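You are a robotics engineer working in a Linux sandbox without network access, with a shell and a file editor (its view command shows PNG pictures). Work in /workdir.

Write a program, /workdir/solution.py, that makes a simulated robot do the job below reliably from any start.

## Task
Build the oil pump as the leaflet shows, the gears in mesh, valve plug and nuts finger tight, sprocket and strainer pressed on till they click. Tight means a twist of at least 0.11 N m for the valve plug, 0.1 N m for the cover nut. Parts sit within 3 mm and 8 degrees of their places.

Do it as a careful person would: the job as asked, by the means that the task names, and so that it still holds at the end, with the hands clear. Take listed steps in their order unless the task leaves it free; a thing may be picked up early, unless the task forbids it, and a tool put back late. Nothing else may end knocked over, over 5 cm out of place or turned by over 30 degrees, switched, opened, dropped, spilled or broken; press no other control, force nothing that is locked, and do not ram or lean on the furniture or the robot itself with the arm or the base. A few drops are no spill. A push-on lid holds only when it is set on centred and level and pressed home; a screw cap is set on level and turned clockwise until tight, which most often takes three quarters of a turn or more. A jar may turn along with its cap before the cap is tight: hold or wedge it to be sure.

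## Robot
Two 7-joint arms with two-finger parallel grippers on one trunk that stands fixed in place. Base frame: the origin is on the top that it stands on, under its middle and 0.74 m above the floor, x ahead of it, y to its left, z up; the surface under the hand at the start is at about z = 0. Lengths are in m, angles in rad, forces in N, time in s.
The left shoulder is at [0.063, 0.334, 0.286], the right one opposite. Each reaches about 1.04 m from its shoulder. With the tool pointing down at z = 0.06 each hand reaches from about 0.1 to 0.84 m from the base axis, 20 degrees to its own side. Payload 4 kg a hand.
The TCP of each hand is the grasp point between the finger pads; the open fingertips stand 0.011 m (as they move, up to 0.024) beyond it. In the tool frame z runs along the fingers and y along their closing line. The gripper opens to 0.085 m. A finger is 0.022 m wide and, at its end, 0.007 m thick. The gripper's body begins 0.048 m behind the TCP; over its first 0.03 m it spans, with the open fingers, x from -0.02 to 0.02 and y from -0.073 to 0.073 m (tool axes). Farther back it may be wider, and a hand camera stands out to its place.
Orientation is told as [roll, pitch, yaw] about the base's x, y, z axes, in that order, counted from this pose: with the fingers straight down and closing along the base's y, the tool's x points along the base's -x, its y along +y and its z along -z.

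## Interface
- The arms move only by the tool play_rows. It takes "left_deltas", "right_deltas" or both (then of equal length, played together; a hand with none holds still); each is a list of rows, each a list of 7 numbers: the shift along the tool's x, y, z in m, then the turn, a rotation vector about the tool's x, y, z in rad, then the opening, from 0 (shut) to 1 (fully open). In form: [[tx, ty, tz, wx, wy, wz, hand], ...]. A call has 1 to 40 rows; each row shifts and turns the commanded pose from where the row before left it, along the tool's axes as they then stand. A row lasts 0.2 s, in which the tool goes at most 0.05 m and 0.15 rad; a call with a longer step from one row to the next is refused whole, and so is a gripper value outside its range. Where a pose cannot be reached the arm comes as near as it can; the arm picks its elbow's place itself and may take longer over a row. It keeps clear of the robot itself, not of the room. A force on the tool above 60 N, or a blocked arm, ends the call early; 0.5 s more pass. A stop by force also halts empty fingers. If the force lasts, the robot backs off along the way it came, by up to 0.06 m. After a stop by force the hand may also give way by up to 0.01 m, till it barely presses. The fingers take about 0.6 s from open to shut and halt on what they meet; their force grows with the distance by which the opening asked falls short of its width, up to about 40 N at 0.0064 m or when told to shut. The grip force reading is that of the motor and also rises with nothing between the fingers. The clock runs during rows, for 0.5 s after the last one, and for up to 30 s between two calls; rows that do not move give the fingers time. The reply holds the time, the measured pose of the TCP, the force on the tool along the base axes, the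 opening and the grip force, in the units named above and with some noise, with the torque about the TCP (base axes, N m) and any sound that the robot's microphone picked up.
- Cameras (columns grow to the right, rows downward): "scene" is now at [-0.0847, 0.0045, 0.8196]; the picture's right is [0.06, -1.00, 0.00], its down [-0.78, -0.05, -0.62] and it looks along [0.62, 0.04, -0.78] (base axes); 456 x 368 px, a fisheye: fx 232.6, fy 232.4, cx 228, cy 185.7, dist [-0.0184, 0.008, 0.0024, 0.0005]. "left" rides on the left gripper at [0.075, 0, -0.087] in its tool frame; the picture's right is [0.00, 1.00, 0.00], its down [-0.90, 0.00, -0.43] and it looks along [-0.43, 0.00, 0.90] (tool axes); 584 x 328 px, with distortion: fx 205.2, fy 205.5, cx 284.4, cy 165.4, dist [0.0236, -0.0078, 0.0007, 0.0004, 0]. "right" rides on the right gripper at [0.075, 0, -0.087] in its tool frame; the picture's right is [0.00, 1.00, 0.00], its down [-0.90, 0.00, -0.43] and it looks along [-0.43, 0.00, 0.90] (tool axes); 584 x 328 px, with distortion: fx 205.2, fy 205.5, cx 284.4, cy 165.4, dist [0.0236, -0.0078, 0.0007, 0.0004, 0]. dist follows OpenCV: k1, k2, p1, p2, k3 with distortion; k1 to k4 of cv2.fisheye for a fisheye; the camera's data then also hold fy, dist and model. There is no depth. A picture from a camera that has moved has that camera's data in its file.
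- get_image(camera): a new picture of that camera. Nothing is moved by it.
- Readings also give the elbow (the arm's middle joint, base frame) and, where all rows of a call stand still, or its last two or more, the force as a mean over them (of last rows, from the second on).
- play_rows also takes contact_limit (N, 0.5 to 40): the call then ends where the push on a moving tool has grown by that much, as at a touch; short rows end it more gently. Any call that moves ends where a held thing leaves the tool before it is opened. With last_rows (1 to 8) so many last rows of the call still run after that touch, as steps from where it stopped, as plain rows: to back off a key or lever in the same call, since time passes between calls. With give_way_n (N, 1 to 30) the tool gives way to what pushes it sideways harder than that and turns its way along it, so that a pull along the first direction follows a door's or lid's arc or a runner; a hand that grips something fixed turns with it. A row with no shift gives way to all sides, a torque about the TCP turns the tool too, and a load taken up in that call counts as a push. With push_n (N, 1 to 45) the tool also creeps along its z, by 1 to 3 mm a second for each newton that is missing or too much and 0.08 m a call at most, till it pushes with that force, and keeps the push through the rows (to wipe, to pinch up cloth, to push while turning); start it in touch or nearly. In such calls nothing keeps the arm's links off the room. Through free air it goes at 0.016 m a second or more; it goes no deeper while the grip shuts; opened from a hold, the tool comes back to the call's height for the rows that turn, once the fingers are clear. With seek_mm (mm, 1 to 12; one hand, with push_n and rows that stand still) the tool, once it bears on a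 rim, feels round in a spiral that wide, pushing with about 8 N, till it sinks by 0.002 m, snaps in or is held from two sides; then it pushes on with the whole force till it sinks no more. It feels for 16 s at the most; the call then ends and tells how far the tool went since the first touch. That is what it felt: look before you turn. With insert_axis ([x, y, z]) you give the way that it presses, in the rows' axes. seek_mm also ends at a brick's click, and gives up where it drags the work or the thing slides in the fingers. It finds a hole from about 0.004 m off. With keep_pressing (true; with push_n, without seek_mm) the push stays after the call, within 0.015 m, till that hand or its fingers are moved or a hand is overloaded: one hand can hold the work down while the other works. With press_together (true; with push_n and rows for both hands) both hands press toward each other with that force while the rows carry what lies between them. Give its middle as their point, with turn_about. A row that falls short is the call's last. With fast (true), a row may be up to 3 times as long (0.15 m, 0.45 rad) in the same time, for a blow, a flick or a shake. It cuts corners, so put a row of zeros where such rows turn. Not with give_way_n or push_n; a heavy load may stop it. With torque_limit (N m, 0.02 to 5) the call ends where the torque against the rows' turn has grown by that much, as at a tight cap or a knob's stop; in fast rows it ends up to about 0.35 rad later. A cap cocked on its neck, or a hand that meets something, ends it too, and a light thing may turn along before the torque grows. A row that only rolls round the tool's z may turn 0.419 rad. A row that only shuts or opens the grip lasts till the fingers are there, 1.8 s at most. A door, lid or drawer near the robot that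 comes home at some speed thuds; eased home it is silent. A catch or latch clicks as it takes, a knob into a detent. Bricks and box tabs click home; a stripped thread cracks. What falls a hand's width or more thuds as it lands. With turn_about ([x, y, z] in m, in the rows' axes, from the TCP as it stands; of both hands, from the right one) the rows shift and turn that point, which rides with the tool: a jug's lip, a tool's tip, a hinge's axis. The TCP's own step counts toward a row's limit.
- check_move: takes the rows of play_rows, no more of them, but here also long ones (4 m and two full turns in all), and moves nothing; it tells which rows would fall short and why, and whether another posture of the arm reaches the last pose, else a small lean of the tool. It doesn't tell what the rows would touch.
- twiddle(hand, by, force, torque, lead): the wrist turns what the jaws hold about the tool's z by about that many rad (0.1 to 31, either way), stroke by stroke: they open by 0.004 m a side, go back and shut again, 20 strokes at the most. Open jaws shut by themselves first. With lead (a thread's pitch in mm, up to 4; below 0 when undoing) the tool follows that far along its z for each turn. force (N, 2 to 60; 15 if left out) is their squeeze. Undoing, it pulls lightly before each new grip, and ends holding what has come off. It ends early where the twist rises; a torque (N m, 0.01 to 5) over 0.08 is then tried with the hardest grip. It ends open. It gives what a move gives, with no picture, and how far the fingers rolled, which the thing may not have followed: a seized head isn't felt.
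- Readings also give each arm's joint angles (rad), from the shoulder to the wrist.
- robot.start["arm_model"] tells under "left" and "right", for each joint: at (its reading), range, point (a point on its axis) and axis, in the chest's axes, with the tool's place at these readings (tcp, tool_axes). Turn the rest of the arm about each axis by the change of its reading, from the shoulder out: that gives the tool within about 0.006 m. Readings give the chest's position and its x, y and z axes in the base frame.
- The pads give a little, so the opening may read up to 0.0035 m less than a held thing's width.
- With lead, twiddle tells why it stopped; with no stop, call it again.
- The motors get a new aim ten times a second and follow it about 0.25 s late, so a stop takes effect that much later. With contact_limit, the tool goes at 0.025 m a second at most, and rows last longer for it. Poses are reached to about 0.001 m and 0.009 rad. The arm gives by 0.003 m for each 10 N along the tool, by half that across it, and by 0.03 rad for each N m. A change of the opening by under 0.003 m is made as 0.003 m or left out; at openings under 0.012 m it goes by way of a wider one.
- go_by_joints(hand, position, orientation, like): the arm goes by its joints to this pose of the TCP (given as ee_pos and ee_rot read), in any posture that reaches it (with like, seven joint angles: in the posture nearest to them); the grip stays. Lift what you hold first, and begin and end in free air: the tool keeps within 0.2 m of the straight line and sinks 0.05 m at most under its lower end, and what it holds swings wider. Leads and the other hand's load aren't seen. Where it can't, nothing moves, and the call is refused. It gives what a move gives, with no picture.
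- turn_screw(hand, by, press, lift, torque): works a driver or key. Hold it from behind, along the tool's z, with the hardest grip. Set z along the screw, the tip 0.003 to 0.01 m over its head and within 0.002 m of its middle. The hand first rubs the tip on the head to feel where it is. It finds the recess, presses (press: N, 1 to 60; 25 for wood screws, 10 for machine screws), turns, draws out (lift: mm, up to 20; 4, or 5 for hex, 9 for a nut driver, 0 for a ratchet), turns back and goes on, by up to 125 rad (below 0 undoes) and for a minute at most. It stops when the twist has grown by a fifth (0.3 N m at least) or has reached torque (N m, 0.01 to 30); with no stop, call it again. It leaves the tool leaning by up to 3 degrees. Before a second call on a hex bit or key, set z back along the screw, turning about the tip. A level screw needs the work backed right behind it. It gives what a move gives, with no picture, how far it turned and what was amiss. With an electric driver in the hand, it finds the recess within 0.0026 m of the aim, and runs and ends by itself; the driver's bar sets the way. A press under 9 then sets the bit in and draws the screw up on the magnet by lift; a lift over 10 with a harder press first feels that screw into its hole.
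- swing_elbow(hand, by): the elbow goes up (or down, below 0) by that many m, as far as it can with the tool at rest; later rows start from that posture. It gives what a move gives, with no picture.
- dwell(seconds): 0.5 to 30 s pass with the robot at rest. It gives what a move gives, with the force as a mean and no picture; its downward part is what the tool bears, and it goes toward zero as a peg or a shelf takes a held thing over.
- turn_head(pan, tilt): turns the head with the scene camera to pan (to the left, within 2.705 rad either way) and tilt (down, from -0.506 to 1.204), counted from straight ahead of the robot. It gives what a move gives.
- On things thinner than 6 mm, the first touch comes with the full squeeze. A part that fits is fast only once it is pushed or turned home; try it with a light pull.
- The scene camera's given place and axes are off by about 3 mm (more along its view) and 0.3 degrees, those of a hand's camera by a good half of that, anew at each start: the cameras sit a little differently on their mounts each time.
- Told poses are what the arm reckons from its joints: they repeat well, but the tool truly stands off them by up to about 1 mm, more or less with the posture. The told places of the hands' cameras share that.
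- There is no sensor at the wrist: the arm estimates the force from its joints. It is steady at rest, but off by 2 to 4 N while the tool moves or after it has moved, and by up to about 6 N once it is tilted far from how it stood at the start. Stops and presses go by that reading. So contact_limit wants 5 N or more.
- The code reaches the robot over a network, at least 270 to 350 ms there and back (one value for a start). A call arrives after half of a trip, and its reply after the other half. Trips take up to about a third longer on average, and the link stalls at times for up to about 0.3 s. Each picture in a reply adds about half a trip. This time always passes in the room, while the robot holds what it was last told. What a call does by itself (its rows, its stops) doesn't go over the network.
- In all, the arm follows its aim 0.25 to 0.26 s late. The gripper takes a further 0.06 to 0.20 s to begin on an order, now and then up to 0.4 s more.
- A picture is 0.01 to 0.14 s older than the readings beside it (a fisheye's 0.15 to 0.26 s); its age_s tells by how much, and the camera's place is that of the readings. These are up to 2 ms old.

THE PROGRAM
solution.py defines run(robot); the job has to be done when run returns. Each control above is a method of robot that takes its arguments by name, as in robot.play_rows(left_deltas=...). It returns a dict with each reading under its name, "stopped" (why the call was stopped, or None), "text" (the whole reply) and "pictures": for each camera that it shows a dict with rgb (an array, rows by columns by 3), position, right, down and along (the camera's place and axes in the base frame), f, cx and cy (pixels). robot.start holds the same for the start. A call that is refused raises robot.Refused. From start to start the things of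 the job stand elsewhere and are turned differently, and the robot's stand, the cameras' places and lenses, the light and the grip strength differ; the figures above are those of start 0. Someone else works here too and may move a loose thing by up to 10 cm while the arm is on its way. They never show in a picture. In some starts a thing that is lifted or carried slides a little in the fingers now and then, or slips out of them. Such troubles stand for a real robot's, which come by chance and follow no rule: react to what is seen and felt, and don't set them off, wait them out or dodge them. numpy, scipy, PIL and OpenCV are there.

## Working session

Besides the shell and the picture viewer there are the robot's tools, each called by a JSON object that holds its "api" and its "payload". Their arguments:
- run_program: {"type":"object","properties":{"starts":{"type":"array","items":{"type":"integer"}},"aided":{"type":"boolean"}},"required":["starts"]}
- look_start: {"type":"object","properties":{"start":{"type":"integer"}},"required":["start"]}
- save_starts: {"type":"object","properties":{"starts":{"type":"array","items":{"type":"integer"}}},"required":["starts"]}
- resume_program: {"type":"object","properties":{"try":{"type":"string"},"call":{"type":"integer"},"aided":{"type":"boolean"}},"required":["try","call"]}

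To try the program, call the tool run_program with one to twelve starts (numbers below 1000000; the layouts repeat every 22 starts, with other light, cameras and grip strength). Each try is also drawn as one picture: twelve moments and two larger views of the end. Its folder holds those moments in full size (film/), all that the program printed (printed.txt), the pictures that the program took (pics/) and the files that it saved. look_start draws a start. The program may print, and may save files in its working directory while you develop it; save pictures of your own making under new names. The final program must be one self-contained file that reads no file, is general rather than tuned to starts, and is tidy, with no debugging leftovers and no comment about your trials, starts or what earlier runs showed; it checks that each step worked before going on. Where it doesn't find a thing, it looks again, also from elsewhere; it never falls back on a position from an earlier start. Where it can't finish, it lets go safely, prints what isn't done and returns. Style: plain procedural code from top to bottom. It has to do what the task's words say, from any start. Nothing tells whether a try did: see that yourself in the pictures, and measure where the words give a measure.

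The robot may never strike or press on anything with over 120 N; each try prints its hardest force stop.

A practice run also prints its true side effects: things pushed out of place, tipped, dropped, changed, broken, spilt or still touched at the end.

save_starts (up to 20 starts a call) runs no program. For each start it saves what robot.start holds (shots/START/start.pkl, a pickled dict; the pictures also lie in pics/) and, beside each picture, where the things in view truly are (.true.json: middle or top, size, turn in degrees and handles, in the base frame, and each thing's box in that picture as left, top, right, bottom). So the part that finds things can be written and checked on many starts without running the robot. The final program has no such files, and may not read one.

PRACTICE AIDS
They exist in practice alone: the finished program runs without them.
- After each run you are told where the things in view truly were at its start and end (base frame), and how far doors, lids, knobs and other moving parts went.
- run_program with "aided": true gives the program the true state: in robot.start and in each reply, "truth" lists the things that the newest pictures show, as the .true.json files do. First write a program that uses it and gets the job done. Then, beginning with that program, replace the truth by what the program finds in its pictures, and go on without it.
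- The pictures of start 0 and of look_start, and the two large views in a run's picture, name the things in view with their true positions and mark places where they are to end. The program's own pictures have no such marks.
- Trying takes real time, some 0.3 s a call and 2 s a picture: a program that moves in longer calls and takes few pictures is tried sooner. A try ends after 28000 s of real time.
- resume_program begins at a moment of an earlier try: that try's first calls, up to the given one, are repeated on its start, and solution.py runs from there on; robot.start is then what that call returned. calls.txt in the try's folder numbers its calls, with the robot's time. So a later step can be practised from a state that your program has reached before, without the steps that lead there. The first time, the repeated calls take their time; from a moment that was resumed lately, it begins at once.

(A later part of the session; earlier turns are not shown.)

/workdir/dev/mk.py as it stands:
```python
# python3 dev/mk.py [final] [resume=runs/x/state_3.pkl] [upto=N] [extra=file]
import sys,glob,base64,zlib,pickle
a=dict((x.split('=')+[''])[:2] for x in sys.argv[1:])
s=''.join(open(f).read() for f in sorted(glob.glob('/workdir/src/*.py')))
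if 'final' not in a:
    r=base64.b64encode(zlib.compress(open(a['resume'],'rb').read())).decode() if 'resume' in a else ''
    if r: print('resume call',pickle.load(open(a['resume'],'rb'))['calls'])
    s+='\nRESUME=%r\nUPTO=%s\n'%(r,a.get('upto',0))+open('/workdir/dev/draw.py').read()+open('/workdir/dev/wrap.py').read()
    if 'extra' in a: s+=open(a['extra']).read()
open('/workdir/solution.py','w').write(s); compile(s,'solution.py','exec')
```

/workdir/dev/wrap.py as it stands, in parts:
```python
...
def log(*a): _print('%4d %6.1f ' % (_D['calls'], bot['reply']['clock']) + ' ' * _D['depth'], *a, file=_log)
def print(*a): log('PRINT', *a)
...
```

```bash
cd /workdir && (for n in 0 1 15; do timeout 500 python3 dev/t14.py $n > dev/o$n.txt 2>&1 & done; wait; cat dev/o0.txt dev/o1.txt dev/o15.txt | cut -c1-330); python3 dev/mk.py
```

```text
spindle T0 D1.3 | T90 w11>0(0) D1.0 | T90 w11>0(0) D1.0 | T90 w11>0(0) D1.3 | T90 w11>0(0) D1.3
idler gear T0 D0.9 | T90 D3.1 | T90 D3.8 | T90 D4.1 | T90 w35>0(0) D1.2
drive gear T0 D0.7 | T108 w35>90(0) D1.7 | T180 w11>90(0) D1.8 | T42 D1.4 | T90 D1.6 | T90 D2.6 | T90 D3.0 | T90 w35>0(0) D0.7 | T96 D4.7 | T96 w11>90(0) D2.6 | T96 w35>0(0) D0.7
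piston T0 D1.0 | T90 D4.2 | T90 D4.4 | T90 D4.7 | T90 w13>90(-0) D4.2
spring T0 w12>0(0) w12>0(0) w12>0(0) w12>0(0) w12>0(0) LOOP | T90 w12>0(0) w12>0(0) w12>0(0) w12>0(0) w12>0(0) LOOP | T90 w12>0(0) w12>0(0) w12>0(0) w12>0(0) w12>0(0) LOOP | T90 w12>0(1) w12>0(0) w12>0(0) w12>0(0) w12>0(0) LOOP | T90 w12>90(0) w12>0(0) w12>0(0) w12>0(0) w12>0(0) LOOP
plug T0 D1.4 | T102 w20>0(2) D1.1 | T180 w22>90(-0) w20>0(0) D1.4 | T60 w18>0(0) D1.5 | T60 w18>90(-0) w18>0(0) D1.5 | T60 w18>90(-0) w18>0(0) D1.5 | T60 w20>0(0) D1.4 | T90 w18>0(0) D1.5 | T96 w18>0(1) D1.5 | T96 w18>90(-0) w18>0(0) D1.5 | T96 w20>0(0) D1.5 | T96 w22>90(-0) w20>0(0) D1.5
gasket T0 D3.7
cover T0 D1.5 | T180 w79>89(0) D1.6
nut T0 D1.1 | T102 w13>42(0) D1.1 | T102 w13>42(0) D1.1 | T102 w14>42(0) D1.1 | T102 w14>42(0) D1.1 | T96 w13>42(0) D1.1 | T96 w14>14(4) D1.3 | T96 w14>14(4) D1.3 | T96 w14>42(0) D1.1
sprocket T0 D1.1 | T180 w49>90(0) D0.8
strainer T0 D0.9 | T180 w17>71(-0) D1.3 | T72 D1.5 | T72 D1.9 | T72 D2.1 | T72 D2.2
spindle T0 D1.1 | T90 w11>0(0) D1.1 | T90 w11>0(0) D1.1 | T90 w11>0(0) D1.1 | T90 w11>0(0) D1.1
idler gear T0 D1.0 | T90 D3.2 | T90 D3.4 | T90 D3.7 | T90 w35>0(0) D0.9
drive gear T0 D0.8 | T108 D4.3 | T108 w11>90(0) D1.8 | T180 w35>89(0) D1.8 | T42 D0.8 | T42 D1.2 | T90 D1.8 | T90 D2.0 | T90 D2.7 | T90 D3.9 | T96 D2.2 | T96 w11>0(0) D0.8 | T96 w11>0(0) D0.8
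piston T0 D0.8 | T90 D4.2 | T90 D6.0 | T90 w13>0(2) D0.8 | T90 w13>0(2) D0.8
spring T0 w12>0(0) w12>0(0) w12>0(0) w12>0(0) w12>0(0) LOOP | T90 w12>0(0) w12>0(0) w12>0(0) w12>0(0) w12>0(0) LOOP | T90 w12>0(0) w12>0(0) w12>0(0) w12>0(0) w12>0(0) LOOP | T90 w12>0(0) w12>0(0) w12>0(0) w12>0(0) w12>0(0) LOOP | T90 w12>0(0) w12>0(0) w12>0(0) w12>0(0) w12>0(0) LOOP
plug T0 D1.2 | T102 w20>0(0) D1.2 | T102 w20>0(0) D1.2 | T102 w22>90(-0) w20>0(0) D1.2 | T180 w22>90(-0) w20>0(0) D1.2 | T60 w20>0(0) D1.2 | T60 w20>0(0) D1.2 | T60 w20>0(0) D1.2 | T60 w20>0(0) D1.2 | T90 w18>0(0) D1.2 | T90 w18>0(0) D1.2 | T96 w18>0(0) D1.2 | T96 w20>0(0) D1.2 | T96 w20>0(2) D1.2 | T96 w22>90(-0) w18>0(0) D1.2
gasket T0 D3.9
cover T0 D1.8 | T180 w79>89(0) D1.6
nut T0 D1.3 | T102 w13>42(0) D1.3 | T102 w14>14(4) D1.3 | T102 w17>42(2) D1.3 | T102 w17>42(3) D1.3 | T180 w17>90(6) w14>14(4) D1.3 | T96 w13>42(0) D1.3 | T96 w14>14(4) D1.3 | T96 w17>28(8) D1.3 | T96 w17>42(2) D1.3
sprocket T0 D0.9 | T180 w49>90(0) D0.8
strainer T0 D0.7 | T180 w17>71(-0) D1.4 | T72 D1.2 | T72 D1.6 | T72 D1.8 | T72 D2.2
spindle T0 D1.1 | T90 w11>0(0) D1.1 | T90 w11>0(0) D1.1 | T90 w11>0(0) D1.1 | T90 w11>0(0) D1.3
idler gear T0 D0.9 | T90 w35>0(0) D1.1 | T90 w35>0(0) D1.1 | T90 w35>14(0) D0.9 | T90 w35>14(0) D0.9
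drive gear T0 D1.0 | T108 w11>90(0) D1.8 | T108 w11>90(0) D1.8 | T42 D1.1 | T42 D1.5 | T42 D1.6 | T90 D1.8 | T90 D2.5 | T90 w35>0(0) D0.8 | T90 w35>0(0) D0.8 | T96 w11>90(0) D2.6
piston T0 D0.9 | T90 D4.7 | T90 w13>89(-0) D4.2 | T90 w13>90(-0) D4.2 | T90 w13>90(0) D4.3
spring T0 w12>0(0) w12>0(0) w12>0(0) w12>0(0) w12>0(0) LOOP | T90 w12>0(0) w12>0(0) w12>0(0) w12>0(0) w12>0(0) LOOP | T90 w12>0(0) w12>0(0) w12>0(0) w12>0(0) w12>0(0) LOOP | T90 w12>90(-0) w12>0(0) w12>0(0) w12>0(0) w12>0(0) LOOP | T90 w12>90(0) w12>0(0) w12>0(0) w12>0(0) w12>0(0) LOOP
plug T0 D1.3 | T102 w20>0(2) D1.3 | T102 w20>0(2) w18>0(0) D1.3 | T180 w22>90(-0) w20>0(0) D1.3 | T60 w18>0(0) D1.3 | T60 w18>0(0) D1.3 | T60 w20>0(0) D1.3 | T60 w20>0(0) D1.3 | T90 w18>90(-0) w18>0(0) D1.3 | T90 w20>0(0) D1.3 | T90 w20>0(2) D1.3 | T90 w20>0(2) D1.3 | T96 w20>0(2) D1.3 | T96 w22>90(-0) w20>0(0) D1.3 | T96 w22>90
gasket T0 D3.9
cover T0 D1.6 | T180 w79>89(-0) w79>57(-0) D1.7
nut T0 D1.2 | T102 w13>42(0) D1.2 | T102 w17>42(2) D1.2 | T102 w17>42(2) D1.2 | T102 w17>42(5) D1.2 | T96 w13>42(0) D1.2 | T96 w17>28(8) D1.2 | T96 w17>42(2) D1.2 | T96 w17>42(2) D1.2
sprocket T0 D0.8 | T180 w49>90(0) D0.8
strainer T0 D0.6 | T180 w17>71(0) D1.5 | T72 D1.0 | T72 D2.0 | T72 D2.0 | T72 D2.3
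```

{"api": "run_program", "payload": {"starts": [17,19,20,21,16,9], "aided": true}}

```text
start 17: the program ran to its end; ended at 1991 s after 680 calls; force stops 0; side effects: pump strainer is still touched; picture: runs/025_start17/film.png
truly, at the start (base frame, m): idler gear middle [0.206, -0.134, 0.012], turned 179.0 degrees; drive gear middle [0.143, -0.021, 0.037], turned -118.0 degrees; red gasket middle [0.377, 0.059, 0.017], turned -111.0 degrees; pump cover middle [0.448, -0.095, 0.011], turned -47.0 degrees; cover nut middle [0.298, -0.354, 0.017], turned 11.0 degrees; cover nut middle [0.493, -0.452, 0.005], turned 7.0 degrees; cover nut middle [0.405, -0.446, 0.005], turned -75.0 degrees; cover nut middle [0.407, -0.269, 0.005], turned -96.0 degrees; drive sprocket middle [0.314, -0.579, 0.01], turned -121.0 degrees; pickup strainer middle [0.148, 0.231, 0.016], turned 152.0 degrees; leaflet middle [0.628, -0.179, 0.133], turned -92.0 degrees; gasket rest middle [0.377, 0.059, 0.008], turned -111.0 degrees; cover rest middle [0.379, -0.377, 0.008], turned -90.0 degrees; valve block middle [0.27, -0.424, 0.012], turned -90.0 degrees; gear block middle [0.257, 0.103, 0.008], turned -90.0 degrees
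truly, at the end (base frame, m): pickup strainer middle [0.121, 0.259, 0.205], turned -173.0 degrees; gear block middle [0.257, 0.103, 0.008], turned -90.0 degrees; gasket rest middle [0.377, 0.059, 0.008], turned -111.0 degrees
clock 1990 cpu 132 calls 680 placed 13 setbacks 17 Stopped: it went wrong too often. Not done: strainer.

start 19: the program ran to its end; ended at 1854 s after 576 calls; force stops 0; side effects: none; picture: runs/025_start19/film.png
truly, at the start (base frame, m): idler gear middle [0.451, -0.035, 0.012], turned 134.0 degrees; drive gear middle [0.34, 0.162, 0.037], turned -138.0 degrees; relief piston middle [0.385, -0.07, 0.012], turned 121.0 degrees; relief spring middle [0.439, -0.096, 0.012], turned 22.0 degrees; red gasket middle [0.358, 0.023, 0.017], turned -97.0 degrees; pump cover middle [0.451, -0.451, 0.021], turned -1.0 degrees; valve plug middle [0.423, -0.28, 0.011], turned 137.0 degrees; cover nut middle [0.296, -0.538, 0.005], turned -21.0 degrees; cover nut middle [0.398, -0.226, 0.005], turned 158.0 degrees; pickup strainer middle [0.131, 0.006, 0.016], turned -55.0 degrees; cover rest middle [0.442, -0.398, 0.008], turned -84.0 degrees; valve block middle [0.202, -0.449, 0.012], turned -94.0 degrees; leaflet middle [0.617, -0.151, 0.133], turned -94.0 degrees; gasket rest middle [0.358, 0.023, 0.008], turned -97.0 degrees; gear block middle [0.257, 0.103, 0.008], turned -90.0 degrees
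truly, at the end (base frame, m): red gasket middle [0.287, -0.162, 0.053], turned -90.0 degrees; pump cover middle [0.288, -0.162, 0.064], turned -90.0 degrees; cover nut middle [0.258, -0.124, 0.067], turned 6.0 degrees; drive sprocket middle [0.287, -0.146, 0.084], turned 127.0 degrees; pickup strainer middle [0.287, -0.07, 0.057], turned -23.0 degrees
clock 1854 cpu 109 calls 576 placed 14 setbacks 0

start 20: the program ran to its end; ended at 1845 s after 563 calls; force stops 0; side effects: none; picture: runs/025_start20/film.png
truly, at the start (base frame, m): idler gear middle [0.474, 0.048, 0.03], turned -146.0 degrees; drive gear middle [0.208, -0.195, 0.037], turned 105.0 degrees; relief piston middle [0.365, -0.319, 0.012], turned -28.0 degrees; relief spring middle [0.287, -0.294, 0.012], turned 140.0 degrees; red gasket middle [0.44, 0.033, 0.017], turned -126.0 degrees; pump cover middle [0.464, -0.155, 0.011], turned 74.0 degrees; valve plug middle [0.288, -0.486, 0.011], turned 52.0 degrees; cover nut middle [0.408, -0.28, 0.005], turned -176.0 degrees; cover nut middle [0.382, -0.193, 0.005], turned 175.0 degrees; drive sprocket middle [0.413, -0.459, 0.015], turned 126.0 degrees; pickup strainer middle [0.144, -0.116, 0.017], turned 14.0 degrees; cover rest middle [0.426, -0.407, 0.008], turned -101.0 degrees; gasket rest middle [0.44, 0.033, 0.008], turned -126.0 degrees; leaflet middle [0.631, -0.162, 0.133], turned -90.0 degrees; gear block middle [0.257, 0.103, 0.008], turned -90.0 degrees; valve block middle [0.187, -0.458, 0.012], turned -77.0 degrees
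truly, at the end (base frame, m): red gasket middle [0.287, -0.162, 0.053], turned 90.0 degrees; pump cover middle [0.287, -0.162, 0.064], turned -90.0 degrees; valve plug middle [0.287, -0.244, 0.069], turned 60.0 degrees; cover nut middle [0.258, -0.2, 0.068], turned 171.0 degrees; cover nut middle [0.316, -0.2, 0.068], turned -6.0 degrees; cover nut middle [0.258, -0.124, 0.068], turned 7.0 degrees; drive sprocket middle [0.287, -0.147, 0.084], turned -127.0 degrees; pickup strainer middle [0.287, -0.07, 0.057], turned 57.0 degrees
clock 1844 cpu 107 calls 563 placed 14 setbacks 0

start 21: the program ran to its end; ended at 2412 s after 830 calls; force stops 0; side effects: none; picture: runs/025_start21/film.png
truly, at the start (base frame, m): idler spindle middle [0.423, -0.043, 0.023], turned -66.0 degrees; idler gear middle [0.233, 0.014, 0.028], turned 15.0 degrees; drive gear middle [0.353, 0.221, 0.037], turned 27.0 degrees; relief piston middle [0.422, -0.096, 0.012], turned 165.0 degrees; red gasket middle [0.356, 0.108, 0.017], turned -86.0 degrees; pump cover middle [0.436, -0.353, 0.024], turned -158.0 degrees; valve plug middle [0.449, -0.245, 0.011], turned 138.0 degrees; cover nut middle [0.388, -0.485, 0.005], turned -10.0 degrees; cover nut middle [0.314, -0.271, 0.015], turned 127.0 degrees; pickup strainer middle [0.091, 0.125, 0.016], turned -151.0 degrees; leaflet middle [0.621, -0.143, 0.133], turned -88.0 degrees; cover rest middle [0.377, -0.378, 0.008], turned -102.0 degrees; gasket rest middle [0.356, 0.108, 0.008], turned -86.0 degrees; valve block middle [0.262, -0.427, 0.012], turned -90.0 degrees; gear block middle [0.259, 0.11, 0.008], turned -90.0 degrees
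truly, at the end (base frame, m): pump cover middle [0.287, -0.161, 0.064], turned -90.0 degrees; drive sprocket middle [0.287, -0.146, 0.084], turned -52.0 degrees; pickup strainer middle [0.287, -0.07, 0.057], turned -28.0 degrees
clock 2412 cpu 142 calls 830 placed 14 setbacks 4

start 16: the program ran to its end; ended at 2693 s after 978 calls; force stops 0; side effects: none; picture: runs/025_start16/film.png
truly, at the start (base frame, m): idler gear middle [0.301, 0.244, 0.012], turned 0.0 degrees; drive gear middle [0.171, 0.004, 0.037], turned 28.0 degrees; relief piston middle [0.425, -0.192, 0.012], turned -33.0 degrees; red gasket middle [0.423, 0.071, 0.017], turned -106.0 degrees; pump cover middle [0.496, -0.438, 0.011], turned -123.0 degrees; cover nut middle [0.253, -0.268, 0.016], turned 90.0 degrees; cover nut middle [0.293, -0.279, 0.015], turned 159.0 degrees; drive sprocket middle [0.436, -0.244, 0.01], turned 94.0 degrees; pickup strainer middle [0.431, -0.098, 0.016], turned 154.0 degrees; cover rest middle [0.424, -0.36, 0.008], turned -78.0 degrees; valve block middle [0.252, -0.475, 0.012], turned -95.0 degrees; leaflet middle [0.606, -0.127, 0.133], turned -87.0 degrees; gasket rest middle [0.423, 0.071, 0.008], turned -106.0 degrees; gear block middle [0.257, 0.103, 0.008], turned -90.0 degrees
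truly, at the end (base frame, m): pump cover middle [0.287, -0.162, 0.064], turned -90.0 degrees; drive sprocket middle [0.287, -0.146, 0.084], turned 89.0 degrees; pickup strainer middle [0.287, -0.07, 0.057], turned -72.0 degrees
clock 2693 cpu 157 calls 978 placed 14 setbacks 8

start 9: the program ran to its end; ended at 1814 s after 556 calls; force stops 0; side effects: none; picture: runs/025_start9/film.png
truly, at the start (base frame, m): idler spindle middle [0.321, -0.298, 0.023], turned 141.0 degrees; idler gear middle [0.2, -0.067, 0.012], turned -94.0 degrees; drive gear middle [0.076, 0.067, 0.037], turned -122.0 degrees; relief piston middle [0.469, -0.469, 0.012], turned -101.0 degrees; relief spring middle [0.463, -0.203, 0.012], turned -130.0 degrees; red gasket middle [0.386, 0.053, 0.017], turned -93.0 degrees; pump cover middle [0.365, -0.072, 0.02], turned -177.0 degrees; cover nut middle [0.423, -0.151, 0.005], turned -136.0 degrees; cover nut middle [0.365, -0.447, 0.005], turned 165.0 degrees; cover nut middle [0.45, -0.29, 0.005], turned 160.0 degrees; cover nut middle [0.393, -0.25, 0.005], turned 71.0 degrees; drive sprocket middle [0.306, -0.494, 0.02], turned 17.0 degrees; pickup strainer middle [0.416, 0.218, 0.016], turned -177.0 degrees; leaflet middle [0.611, -0.13, 0.133], turned -88.0 degrees; cover rest middle [0.379, -0.377, 0.008], turned -90.0 degrees; valve block middle [0.262, -0.427, 0.012], turned -90.0 degrees
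truly, at the end (base frame, m): drive gear middle [0.286, -0.147, 0.054], turned -117.0 degrees; red gasket middle [0.286, -0.162, 0.053], turned -90.0 degrees; pump cover middle [0.287, -0.161, 0.064], turned -90.0 degrees; valve plug middle [0.287, -0.244, 0.069], turned 15.0 degrees; cover nut middle [0.258, -0.124, 0.068], turned 51.0 degrees; cover nut middle [0.316, -0.124, 0.068], turned 22.0 degrees; cover nut middle [0.316, -0.2, 0.068], turned -126.0 degrees; drive sprocket middle [0.287, -0.146, 0.084], turned 68.0 degrees; pickup strainer middle [0.287, -0.07, 0.057], turned -32.0 degrees
clock 1814 cpu 102 calls 556 placed 14 setbacks 0
```

```bash
cd /workdir && python3 dev/sum.py 025 | cut -c1-900; n=$(grep -n "> fit_part strainer" runs/025_start17/log.txt | head -1 | cut -d: -f1); sed -n "$n,\$p" runs/025_start17/log.txt | grep -v "picture\|load_on" | cut -c1-230 | head -70
```

```text
025_start16 2693.2s spin:h-1.2 | idle:h0.5 | driv:h1.3 | pist:v[0.99 0.81 0. ],h0.0 | spri:v[ 1.07 -0.54 0. ],h0.0 | plug:down,thud,{the plug slipped out of the fingers@251},hunt@251,h-0.6 | gask:h-0.3 | cove:{the cover slipped out of the fingers@348},hunt@348,h-0.9 | nut:h-0.4 | nut:down,sus@486,slid@488,{the nut has slid in the fingers@488},down,{the nut slipped out of the fingers@491},{the nut is no longer where it was seen@508},{the nut isn't where it was@522},down,down,!!599 REFUSED go_by_joints it found no way there; nothing moved,h0.0 | nut:down,!!702 REFUSED go_by_joints it found no way there; nothing moved,down,sus@731,!!735 REFUSED go_by_joints it found no way there; nothing moved,h-0.4 | nut:down,h-0.4 | spro:snap,h1.5 | stra:!!906 REFUSED go_by_joints it found no way there; nothing moved,!!908 117.9) gap 46.7 F [-2.8 -6.8  5.5] E38STOP  6 : the arm was blocked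 (upper arm on s
025_start17 1990.5s spin:h-0.2 | idle:h0.0 | driv:h0.8 | pist:v[0.63 0.74 0. ],h0.0 | spri:v[ 1. -0.69 0. ],h0.0 | plug:down,h0.1 | gask:h0.6 | cove:h-0.7 | nut:h0.2 | nut:!!377 REFUSED go_by_joints it found no way there; nothing moved,h-1.3 | nut:h-1.7 | nut:down,h0.3 | spro:snap,h-0.6 | tight-2500@567,!!576 REFUSED go_by_joints it found no way there; nothing moved,tight-74@579,{the right arm was stopped on its way@579},down,!!582 REFUSED go_by_joints it found no way there; nothing moved,tight-72@586,{the right arm was stopped on its way@586},down,sus@588,slid@590,!!591 REFUSED go_by_joints it found no way there; nothing moved,tight-79@595,{the right arm was stopped on its way@595},down,!!599 REFUSED go_by_joints it found no way there; nothing moved,tight-74@602,{the right arm was stopped on its way@602},down,!!605 REFUSED go_by_joints it found no way there; nothing moved,tight-81@608,{
025_start19 1854.3s spin:sus@61,h-0.6 | idle:h-0.1 | driv:h0.2 | pist:v[1.1 0.74 0. ],h0.0 | spri:v[ 1.16 -0.54 0. ],h0.0 | plug:h-0.8 | gask:h-1.2 | cove:h-1.9 | nut:h-0.7 | nut:h-0.5 | nut:h-0.9 | nut:down,h-0.5 | spro:snap,h0.7 | stra:down,snap,h0.4
025_start20 1844.4s spin:h-2.1 | idle:h0.3 | driv:h1.1 | pist:v[0.92 0.68 0.01],h0.0 | spri:v[ 0.78 -0.21 0.03],h0.0 | plug:feel,h0.1 | gask:h0.1 | cove:h-1.0 | nut:h-0.3 | nut:h-0.4 | nut:h-0.8 | nut:down,h-0.1 | spro:snap,h1.6 | stra:snap,h1.1
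025_start21 2411.6s spin:h-1.7 | idle:sus@90,slid@92,h-0.6 | driv:{the drive gear slipped out of the fingers@120},hunt@120,tight-967@169,!!178 REFUSED go_by_joints it found no way there; nothing moved,h-0.0 | pist:{the piston is no longer where it was seen@205},{the piston isn't where it was@213},v[1. 0.83 0. ],h0.0 | spri:v[ 0.98 -0.54 0. ],h0.0 | plug:h-0.4 | gask:h-0.6 | cove:feel,h-0.9 | nut:{the nut slipped out of the fingers@396},down,h0.0 | nut:down,h-0.8 | nut:down,h-1.0 | nut:down,!!616 REFUSED go_by_joints it found no way there; nothing moved,down,!!647 REFUSED go_by_joints it found no way there; nothing moved,down,sus@677,slid@679,SLID@679[-0.6 -0.2 2.6]t101/100,!!681 REFUSED go_by_joints it found no way there; nothing moved,h-0.4 | spro:snap,h1.1 | stra:down,snap,h1.0
025_start9 1814.0s spin:h-0.8 | idle:h-0.5 | driv:h0.7 | pist:v[0.87 0.85 0. ],h0.0 | spri:v[ 1.03 -0.59 0. ],h0.0 | plug:h-1.0 | gask:h-0.8 | cove:h-0.8 | nut:h-1.2 | nut:h-0.9 | nut:h-0.4 | nut:h-0.9 | spro:snap,h1.0 | stra:down,!!508 REFUSED go_by_joints it found no way there; nothing moved,!!536 REFUSED go_by_joints it found no way there; nothing moved,snap,h0.7
 555 1830.5  > fit_part strainer (-92.0000, 0, 28.5000) 0.0125 0.0070 0.0000
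 555 1830.5   > fetch strainer <24>
 555 1830.5    < plan_direct strainer(134.4 207.9 7.4 t71.2 y-12.9) s0.60 <24> = plan[left c3.08 w47.8 gap54.8 (3.3 -13.0 65.6 t134.2 y-75.7)] [0.1s]
 555 1830.5    > inspect [0.1476 0.2319 0.0167] left
 556 1832.6        . play_r r 1r [-0.  0.  0.]  (315.5 -217.8 165.1 t179.9 y-149.8) gap 85.2 F [-0.7  1.2  0.2]  
 557 1837.7        . go_by_ r   (503.0 -330.8 770.6 t127.8 y-180.0) gap 85.2 F [-0.5 -2.7 -0.8]  
 558 1842.8        . go_by_ l   (141.7 148.4 116.7 t151.5 y-210.0) gap 84.8 F [-1.4 -0.1 -0.6]  
 559 1843.8        . play_r l 1r [ 5.8 -0.  10.6]  (141.3 148.6 105.4 t151.4 y-210.0) gap 84.8 F [-1.3 -0.9 -0.3]  
 561 1846.5        . play_r l 6r [  -0. -150.   -0.]  (216.9 278.9 105.2 t151.5 y-209.9) gap 84.8 F [-1.5 -2.2 -1.8]  
 563 1849.3        . play_r l 6r [-94.2  75.  -35.1]  (122.6 246.6 181.8 t151.6 y-210.1) gap 84.8 F [-1.6  1.1  0. ]  
 564 1849.3     < look [0.1476 0.2319 0.0167] left 0.0950 = <3> [0.4s]
 564 1849.3    < inspect = <3> [1.1s]
 564 1849.3        near strainer(135.3 206.9 7.5 t71.1 y-10.7) s0.54  true-est [-0.3  0.  -0.8] tilt 71/71
 564 1849.3        missing []
 564 1849.3    < is_doubtful strainer(135.3 206.9 7.5 t71.1 y-10.7) s0.54 = False [0.0s]
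 564 1849.3    < plan_direct strainer(135.3 206.9 7.5 t71.1 y-10.7) s0.54 <24> = plan[right c2.92 w47.8 gap61.8 (0.4 -10.6 62.8 t134.2 y-87.8)] [0.2s]
 564 1849.3    > grasp strainer(135.3 206.9 7.5 t71.1 y-10.7) s0.54 plan[right c2.92 w47.8 gap61.8 (0.4 -10.6 62.8 t134.2 y-87.8)] <3>
 565 1852.2       . play_r r 2r [-0.  0. -0.]  (502.7 -330.4 770.9 t127.8 y-180.0) gap 62.4 F [-0.9 -2.8 -0.9]  
 566 1857.7       . go_by_ l   (476.6 178.6 770.9 t128.1 y-200.1) gap 85.2 F [-3.6  0.8 -0.5]  
 567 1873.1       . go_by_ r   (183.6 266.0 134.2 t149.6 y-111.8) gap 62.4 F [ 0.6 -0.2  0.3]  
 567 1873.1     TIGHT route -2.5 (184.4 266.8 76.0 t149.7 y-111.8)
 568 1876.3       . play_r r 3r [22.7 19.  50.7] {'contact_limit': 10} (184.4 265.4 75.6 t149.6 y-111.9) gap 62.4 F [ 0.3 -0.3  0.7]  
 570 1878.2       . play_r r 1r [-0.1  0.5 14.8]  (178.6 261.2 63.1 t149.5 y-112.3) gap 62.4 F [ 0.8 -0.4  1.2]  
 571 1880.2       . play_r r 2r [-0.  0. 30.] {'contact_limit': 7} (165.4 253.9 37.1 t149.6 y-112.2) gap 62.4 F [ 1.2  0.4 -0.2]  
 572 1881.8       . play_r r 2r [0. 0. 0.]  (165.2 253.8 36.9 t149.6 y-112.2) gap 47.5 F [ 1.1  0.6 -0.1]  
 573 1881.8     < note_grip strainer(135.2 206.9 7.6 t71.3 y-11.0) s0.54 {} = 0.4661 [0.1s]
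 573 1881.8         in_hand (-37.3 0.0 50.6 t134.0 y-86.8) -> (-37.2 0.3 50.7 t134.0 y-86.8) shown (-37.1 0.5 50.8 t134.0 y-86.8)  true-est [-0.6  0.1 -0.7] tilt 71/71
 574 1884.1       . play_r r 4r [-15.6 -13.  -34.5]  (164.7 253.1 76.8 t149.6 y-112.2) gap 47.5 F [ 0.9 -0.2 -0.3]  
 574 1884.1    < grasp = None [0.9s]
 574 1884.1   < fetch = right [2.3s]
 574 1884.1   > insert right <24> 0.0125 0.0070 0.0000
 574 1884.1    > aim right <24> 0.0125 0.0000
 575 1886.8       . play_r r 10r [ -93.2  -78.1 -206.4]  (163.9 252.0 208.1 t149.7 y-112.3) gap 47.5 F [ 1.5  1.  -0.1]  right hand out of reach, approached as far as the arm can: row 6 (row 6: joint 6 at its end (1 is at the shou
 576 1886.8     REFUSED go_by_joints it found no way there; nothing moved
 577 1888.6       . play_r r 40r [  -96.8 -1087.6   391.3]  (132.7 252.6 216.8 t149.0 y-106.5) gap 47.5 F [1.1 0.6 1.3]  right hand out of reach, approached as far as the arm can: row 3 (row 3: the arm would meet the other arm; sh
 578 1889.7       . play_r r 40r [ -84.3 -938.1  457.3]  (133.0 252.5 217.4 t149.1 y-106.6) gap 47.5 F [1.  0.8 1.4]  right hand out of reach, approached as far as the arm can: row 1 (row 1: the arm would meet the other arm; short
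 579 1890.7       . play_r r 11r [ -41.  -220.1  103.7]  (133.0 252.5 217.3 t149.1 y-106.6) gap 47.5 F [0.9 0.7 1.3]  right hand out of reach, approached as far as the arm can: row 1 (row 1: the arm would meet the other arm; short
 579 1890.7     TIGHT route -0.0735 (283.6 -60.2 115.0 t134.0 y-252.9)
 579 1890.7  PRINT Trying again: the right arm was stopped on its way.
 579 1890.7  > set_down right
 580 1891.7     . play_r r 1r [0. 0. 0.]  (133.0 252.5 217.3 t149.1 y-106.6) gap 47.5 F [0.8 0.8 1.4]  
 581 1891.7   < has_slid strainer(135.2 206.9 7.6 t71.3 y-11.0) s0.54 {} = False [0.1s]
 581 1891.7       in_hand (-37.2 0.3 50.7 t134.0 y-86.8) -> (-37.2 0.3 50.7 t134.0 y-86.8) shown (-37.1 0.5 50.8 t134.0 y-86.8)  true-est [-0.7 -0.  -0.7] tilt 70/70
 582 1891.7   REFUSED go_by_joints it found no way there; nothing moved
 583 1894.7     . play_r r 40r [ 329.8 -902.   113.5]  (132.2 252.9 219.9 t149.3 y-102.8) gap 47.5 F [ 0.4 -0.4  0.4]  right hand out of reach, approached as far as the arm can: row 2 (row 2: the arm would meet the other arm; shor
 584 1895.7     . play_r r 40r [ 974.4 -513.5  112.1]  (132.1 252.9 219.7 t149.3 y-102.9) gap 47.5 F [ 0.3 -0.2  0.4]  right hand out of reach, approached as far as the arm can: row 1 (row 1: the arm would meet the other arm; shor
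 585 1896.8     . play_r r 40r [1140.2  347.1   42. ]  (132.3 253.8 219.6 t149.3 y-102.8) gap 47.5 F [-0.3 -0.3  0.7]  right hand out of reach, approached as far as the arm can: row 1 (row 1: the arm would meet the other arm; shor
 586 1898.0     . play_r r 2r [47.7 37.7  6.5]  (147.7 269.6 200.8 t151.1 y-98.7) gap 47.5 F [ 0.   0.3 -0.4]  right hand out of reach, approached as far as the arm can: row 2 (row 2: joint 6 at its end (1 is at the shoulder); sho
 586 1898.0   TIGHT route -0.0719 (467.9 153.9 49.7 t155.0 y12.2)
 586 1898.0  PRINT Trying again: the right arm was stopped on its way.
 586 1898.0  > set_down right
 587 1899.0     . play_r r 1r [-0.  0. -0.]  (147.8 269.5 200.9 t150.9 y-98.8) gap 47.5 F [-0.2  0.2 -0.6]  
 588 1899.0    SUSPECT 1 strainer (1.2 0.0 -0.3 t4.5 y0.0)
 589 1900.7      . play_r r 2r [ -8.2 -12.  -26.3]  (148.0 268.6 209.0 t151.4 y-98.6) gap 47.5 F [-0.2  0.6 -1. ]  right hand out of reach, approached as far as the arm can: row 1 (row 1: joint 6 at its end (1 is at the shoulder);
 590 1900.7    SUSPECT 2 strainer (1.2 -0.0 -0.3 t4.6 y0.0)
 590 1900.7   < has_slid strainer(135.2 206.9 7.6 t71.3 y-11.0) s0.54 {} = True [0.2s]
 590 1900.7       in_hand (-37.2 0.3 50.7 t134.0 y-86.8) -> (-39.9 0.3 47.3 t129.4 y-86.5) shown (-39.8 0.5 47.4 t129.4 y-86.5)  true-est [-1.6  1.  -2.2] tilt 65/69
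 591 1900.7   REFUSED go_by_joints it found no way there; nothing moved
 592 1903.6     . play_r r 40r [ 470.1 -884.2  105.9]  (139.3 270.7 216.5 t151.7 y-93.8) gap 47.5 F [ 0.   0.8 -0.4]  right hand out of reach, approached as far as the arm can: row 2 (row 2: the arm would meet the other arm; short
 593 1904.7     . play_r r 40r [1056.4 -423.9  150.5]  (139.1 270.7 216.0 t151.7 y-93.8) gap 47.5 F [ 0.1  0.9 -0.7]  right hand out of reach, approached as far as the arm can: row 1 (row 1: the arm would meet the other arm; short
 594 1905.7     . play_r r 40r [1150.1  398.2  119.3]  (139.1 270.7 216.1 t151.7 y-93.8) gap 47.5 F [ 0.1  1.  -0.6]  right hand out of reach, approached as far as the arm can: row 1 (row 1: the arm would meet the other arm; short
 595 1906.8     . play_r r 1r [24.  18.5  5.6]  (144.7 280.5 206.0 t152.4 y-91.6) gap 47.5 F [ 1.3  1.1 -0.1]  right hand out of reach, approached as far as the arm can: row 1 (row 1: joint 6 at its end (1 is at the shoulder); sho
 595 1906.8   TIGHT route -0.0786 (469.1 154.1 49.8 t159.6 y12.2)
 595 1906.8  PRINT Trying again: the right arm was stopped on its way.
 595 1906.8  > set_down right
 596 1907.8     . play_r r 1r [0. 0. 0.]  (144.8 280.4 206.4 t152.3 y-91.7) gap 47.5 F [1.5 1.  1.1]  
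 597 1907.8   < has_slid strainer(135.2 206.9 7.6 t71.3 y-11.0) s0.54 {} = False [0.0s]
 597 1907.8       in_hand (-39.9 0.3 47.3 t129.4 y-86.5) -> (-39.9 0.3 47.3 t129.4 y-86.5) shown (-39.8 0.5 47.4 t129.4 y-86.5)  true-est [-1.   0.8 -2.1] tilt 62/66
 598 1910.3     . play_r r 5r [ -22.6  -48.5 -102.2]  (145.0 278.3 218.6 t152.6 y-91.7) gap 47.5 F [0.9 0.7 1.5]  right hand out of reach, approached as far as the arm can: row 1 (row 1: joint 6 at its end (1 is at the shoulder); 
 599 1910.3   REFUSED go_by_joints it found no way there; nothing moved
```

View /workdir/runs/025_start17/film.png

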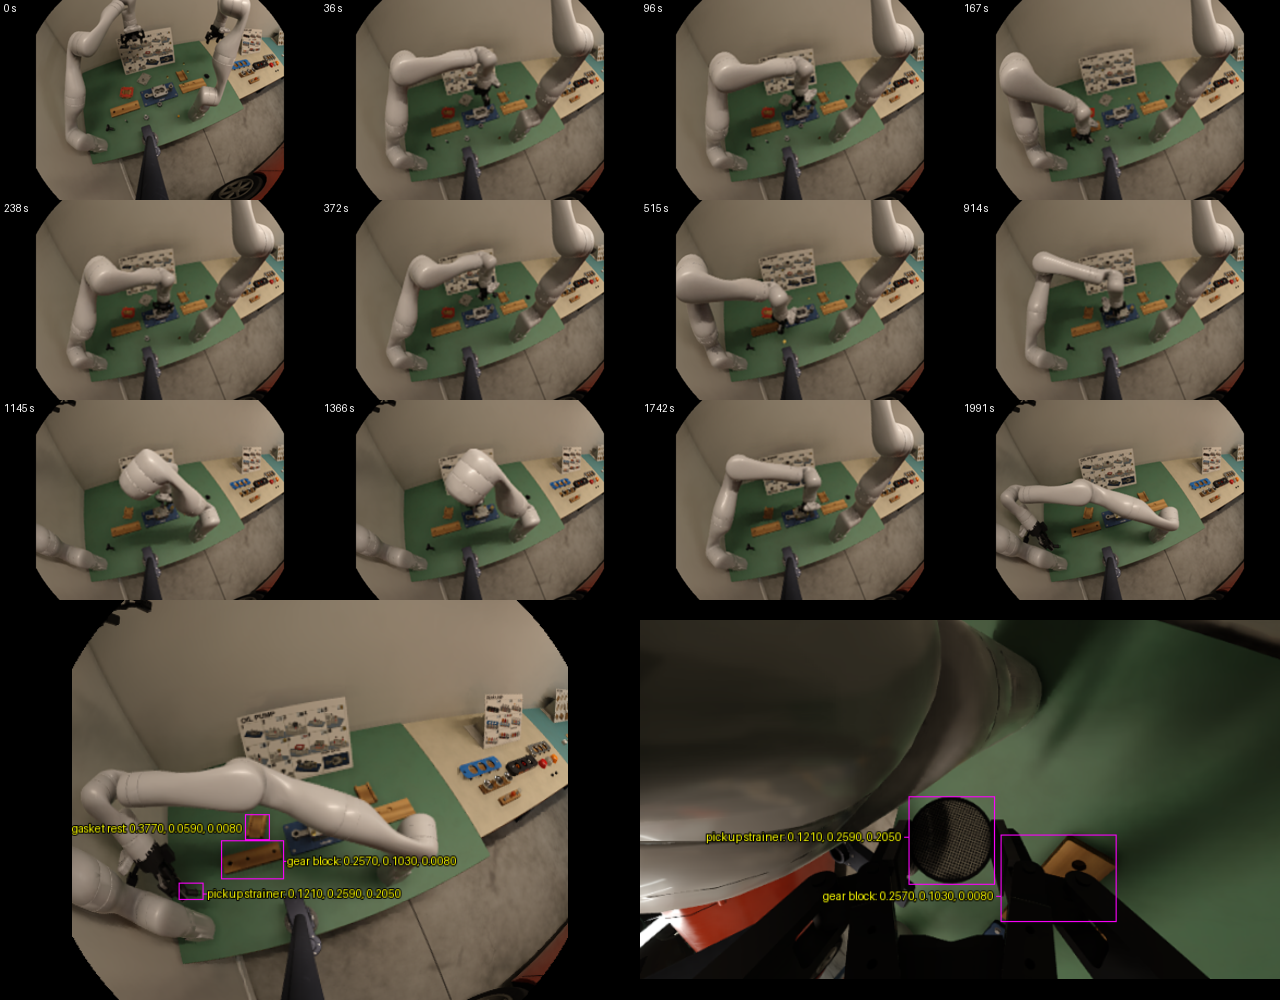

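```bash
cd /workdir && awk '$1>=900 && $1<=912' runs/025_start16/log.txt | cut -c1-260; python3 - <<'E'
import re,glob
for f in sorted(glob.glob('/workdir/runs/02[2-5]*/log.txt')):
    if '025_start17' in f or '024_start17' in f: continue
    L=open(f).read().split('\n'); mv=[(i,l) for i,l in enumerate(L) if re.search(r' \. (play_r|go_by_|twiddl)',l) or 'REFUSED' in l]
    for k,(i,l) in enumerate(mv):
        if 'REFUSED' in l:
            j=k+1
            while j+1<len(mv) and ' 40r ' in mv[j][1]: j+=1
            h=re.search(r'\. \w+ (\w)',mv[j][1])[1]
            prev=[x for _,x in mv[:k] if re.search(r'\. \w+ %s '%h,x)][-1]
            P=lambda x:re.search(r'\([-0-9. ]+t[-0-9. y]+\)',x)[0]
            print(f[14:-8],l.split()[0],h,P(prev),'->',P(mv[j][1]),re.search(r'(\d+)r ',mv[j][1])[0],j-k,'E'+re.search(r' E(\d+)',mv[j][1])[1] if re.search(r' E(\d+)',mv[j][1]) else '','short' if 'out of reach' in mv[j][1] else '',l[l.index('joints')+7:][:50] if 'no way' not in l else '')
E
```

```text
 900 2525.7       . play_r l 1r [-0.5  0.5 14.5]  (444.0 -58.6 64.8 t153.8 y-119.7) gap 62.1 F [0.2 0.1 2.8]  
 901 2527.8       . play_r l 2r [ 0.  0. 30.] {'contact_limit': 7} (441.1 -71.7 38.0 t153.7 y-119.8) gap 62.1 F [0.9 1.4 1.3]  
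 902 2529.4       . play_r l 2r [0. 0. 0.]  (441.1 -71.6 38.5 t153.7 y-119.8) gap 46.7 F [0.9 1.2 1.6]  
 903 2529.4       . picture left
 903 2529.4     < note_grip strainer(418.3 -122.6 7.9 t71.0 y-4.3) s0.59 {} = 0.5912 [0.1s]
 903 2529.4         in_hand (-37.4 -0.0 51.5 t134.1 y-131.8) -> (-37.7 0.1 51.3 t134.1 y-131.8) shown (-37.9 0.1 51.2 t134.1 y-131.8)  true-est [ 1.   0.  -1.5] tilt 72/71
 904 2531.7       . play_r l 4r [-16.6   6.5 -35.8]  (441.6 -71.6 78.3 t153.8 y-119.8) gap 46.7 F [1.6 1.4 1.6]  
 904 2531.7    < grasp = None [0.6s]
 904 2531.7   < fetch = left [2.5s]
 904 2531.7   > insert left <24> 0.0125 0.0070 0.0000
 904 2531.7    > aim left <24> 0.0125 0.0000
 905 2534.6       . play_r l 10r [ -99.4   38.9 -214.4]  (441.6 -71.1 317.1 t153.5 y-119.7) gap 46.7 F [0.4 0.7 1.2]  
 906 2534.6     REFUSED go_by_joints it found no way there; nothing moved
 907 2543.8       . play_r l 40r [247.  324.7 -58.6]  (598.7 -91.8 480.9 t107.2 y121.6) gap 46.7 F [-0.9  0.6 -0.3] E89 
 908 2545.8       . play_r l 21r [-177.1  312.3  -34.9]  (531.1 -125.6 474.6 t108.9 y117.9) gap 46.7 F [-2.8 -6.8  5.5] E38STOP  6 : the arm was blocked (upper arm on something outside) the left upper arm leant on something, up to 70 N
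 908 2545.8  PRINT Trying again: the left arm was stopped on its way.
 908 2545.8  > set_down left
 909 2548.6     . play_r l 1r [0. 0. 0.]  (519.6 -125.4 495.9 t107.6 y128.6) gap 46.7 F [-12.8 -12.   12.9] E37STOP  1 : the arm was blocked (upper arm on something outside) the left upper arm leant on something, up to 122 N
 910 2548.6     . picture left
 910 2548.6   < has_slid strainer(418.3 -122.6 7.9 t71.0 y-4.3) s0.59 {} = False [0.1s]
 910 2548.6       in_hand (-37.7 0.1 51.3 t134.1 y-131.8) -> (-37.7 0.1 51.3 t134.1 y-131.8) shown (-37.9 0.1 51.2 t134.1 y-131.8)  true-est [19.8 19.4 -8.4] tilt 26/27
 911 2556.5     . go_by_ l   (398.6 192.1 139.9 t154.8 y-261.9) gap 46.7 F [1.4 0.4 0.8]  the left upper arm leant on something, up to 109 N
 911 2556.5   TIGHT route -0.011 (399.1 191.7 49.9 t154.9 y-261.9)
 912 2560.9     . play_r l 4r [38.2  0.  81.5] {'contact_limit': 10} (398.9 191.8 49.2 t154.8 y-261.9) gap 46.7 F [ 2.7  1.3 -0.9]  
022_start15 231 r (-15.4 -396.7 131.8 t137.1 y8.3) -> (299.5 -119.7 330.7 t179.8 y-140.0) 11r  2   
023_start11 216 r (427.1 140.7 305.9 t125.0 y-154.6) -> (287.5 -224.8 311.8 t145.4 y-94.5) 17r  2   
024_start13 256 r (426.5 -17.3 308.3 t125.4 y-180.1) -> (448.6 -34.0 308.8 t136.8 y88.1) 28r  2   Traceback (most recent call last):
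  File "<stdin>", line 12, in <module>
TypeError: 'NoneType' object is not subscriptable
```

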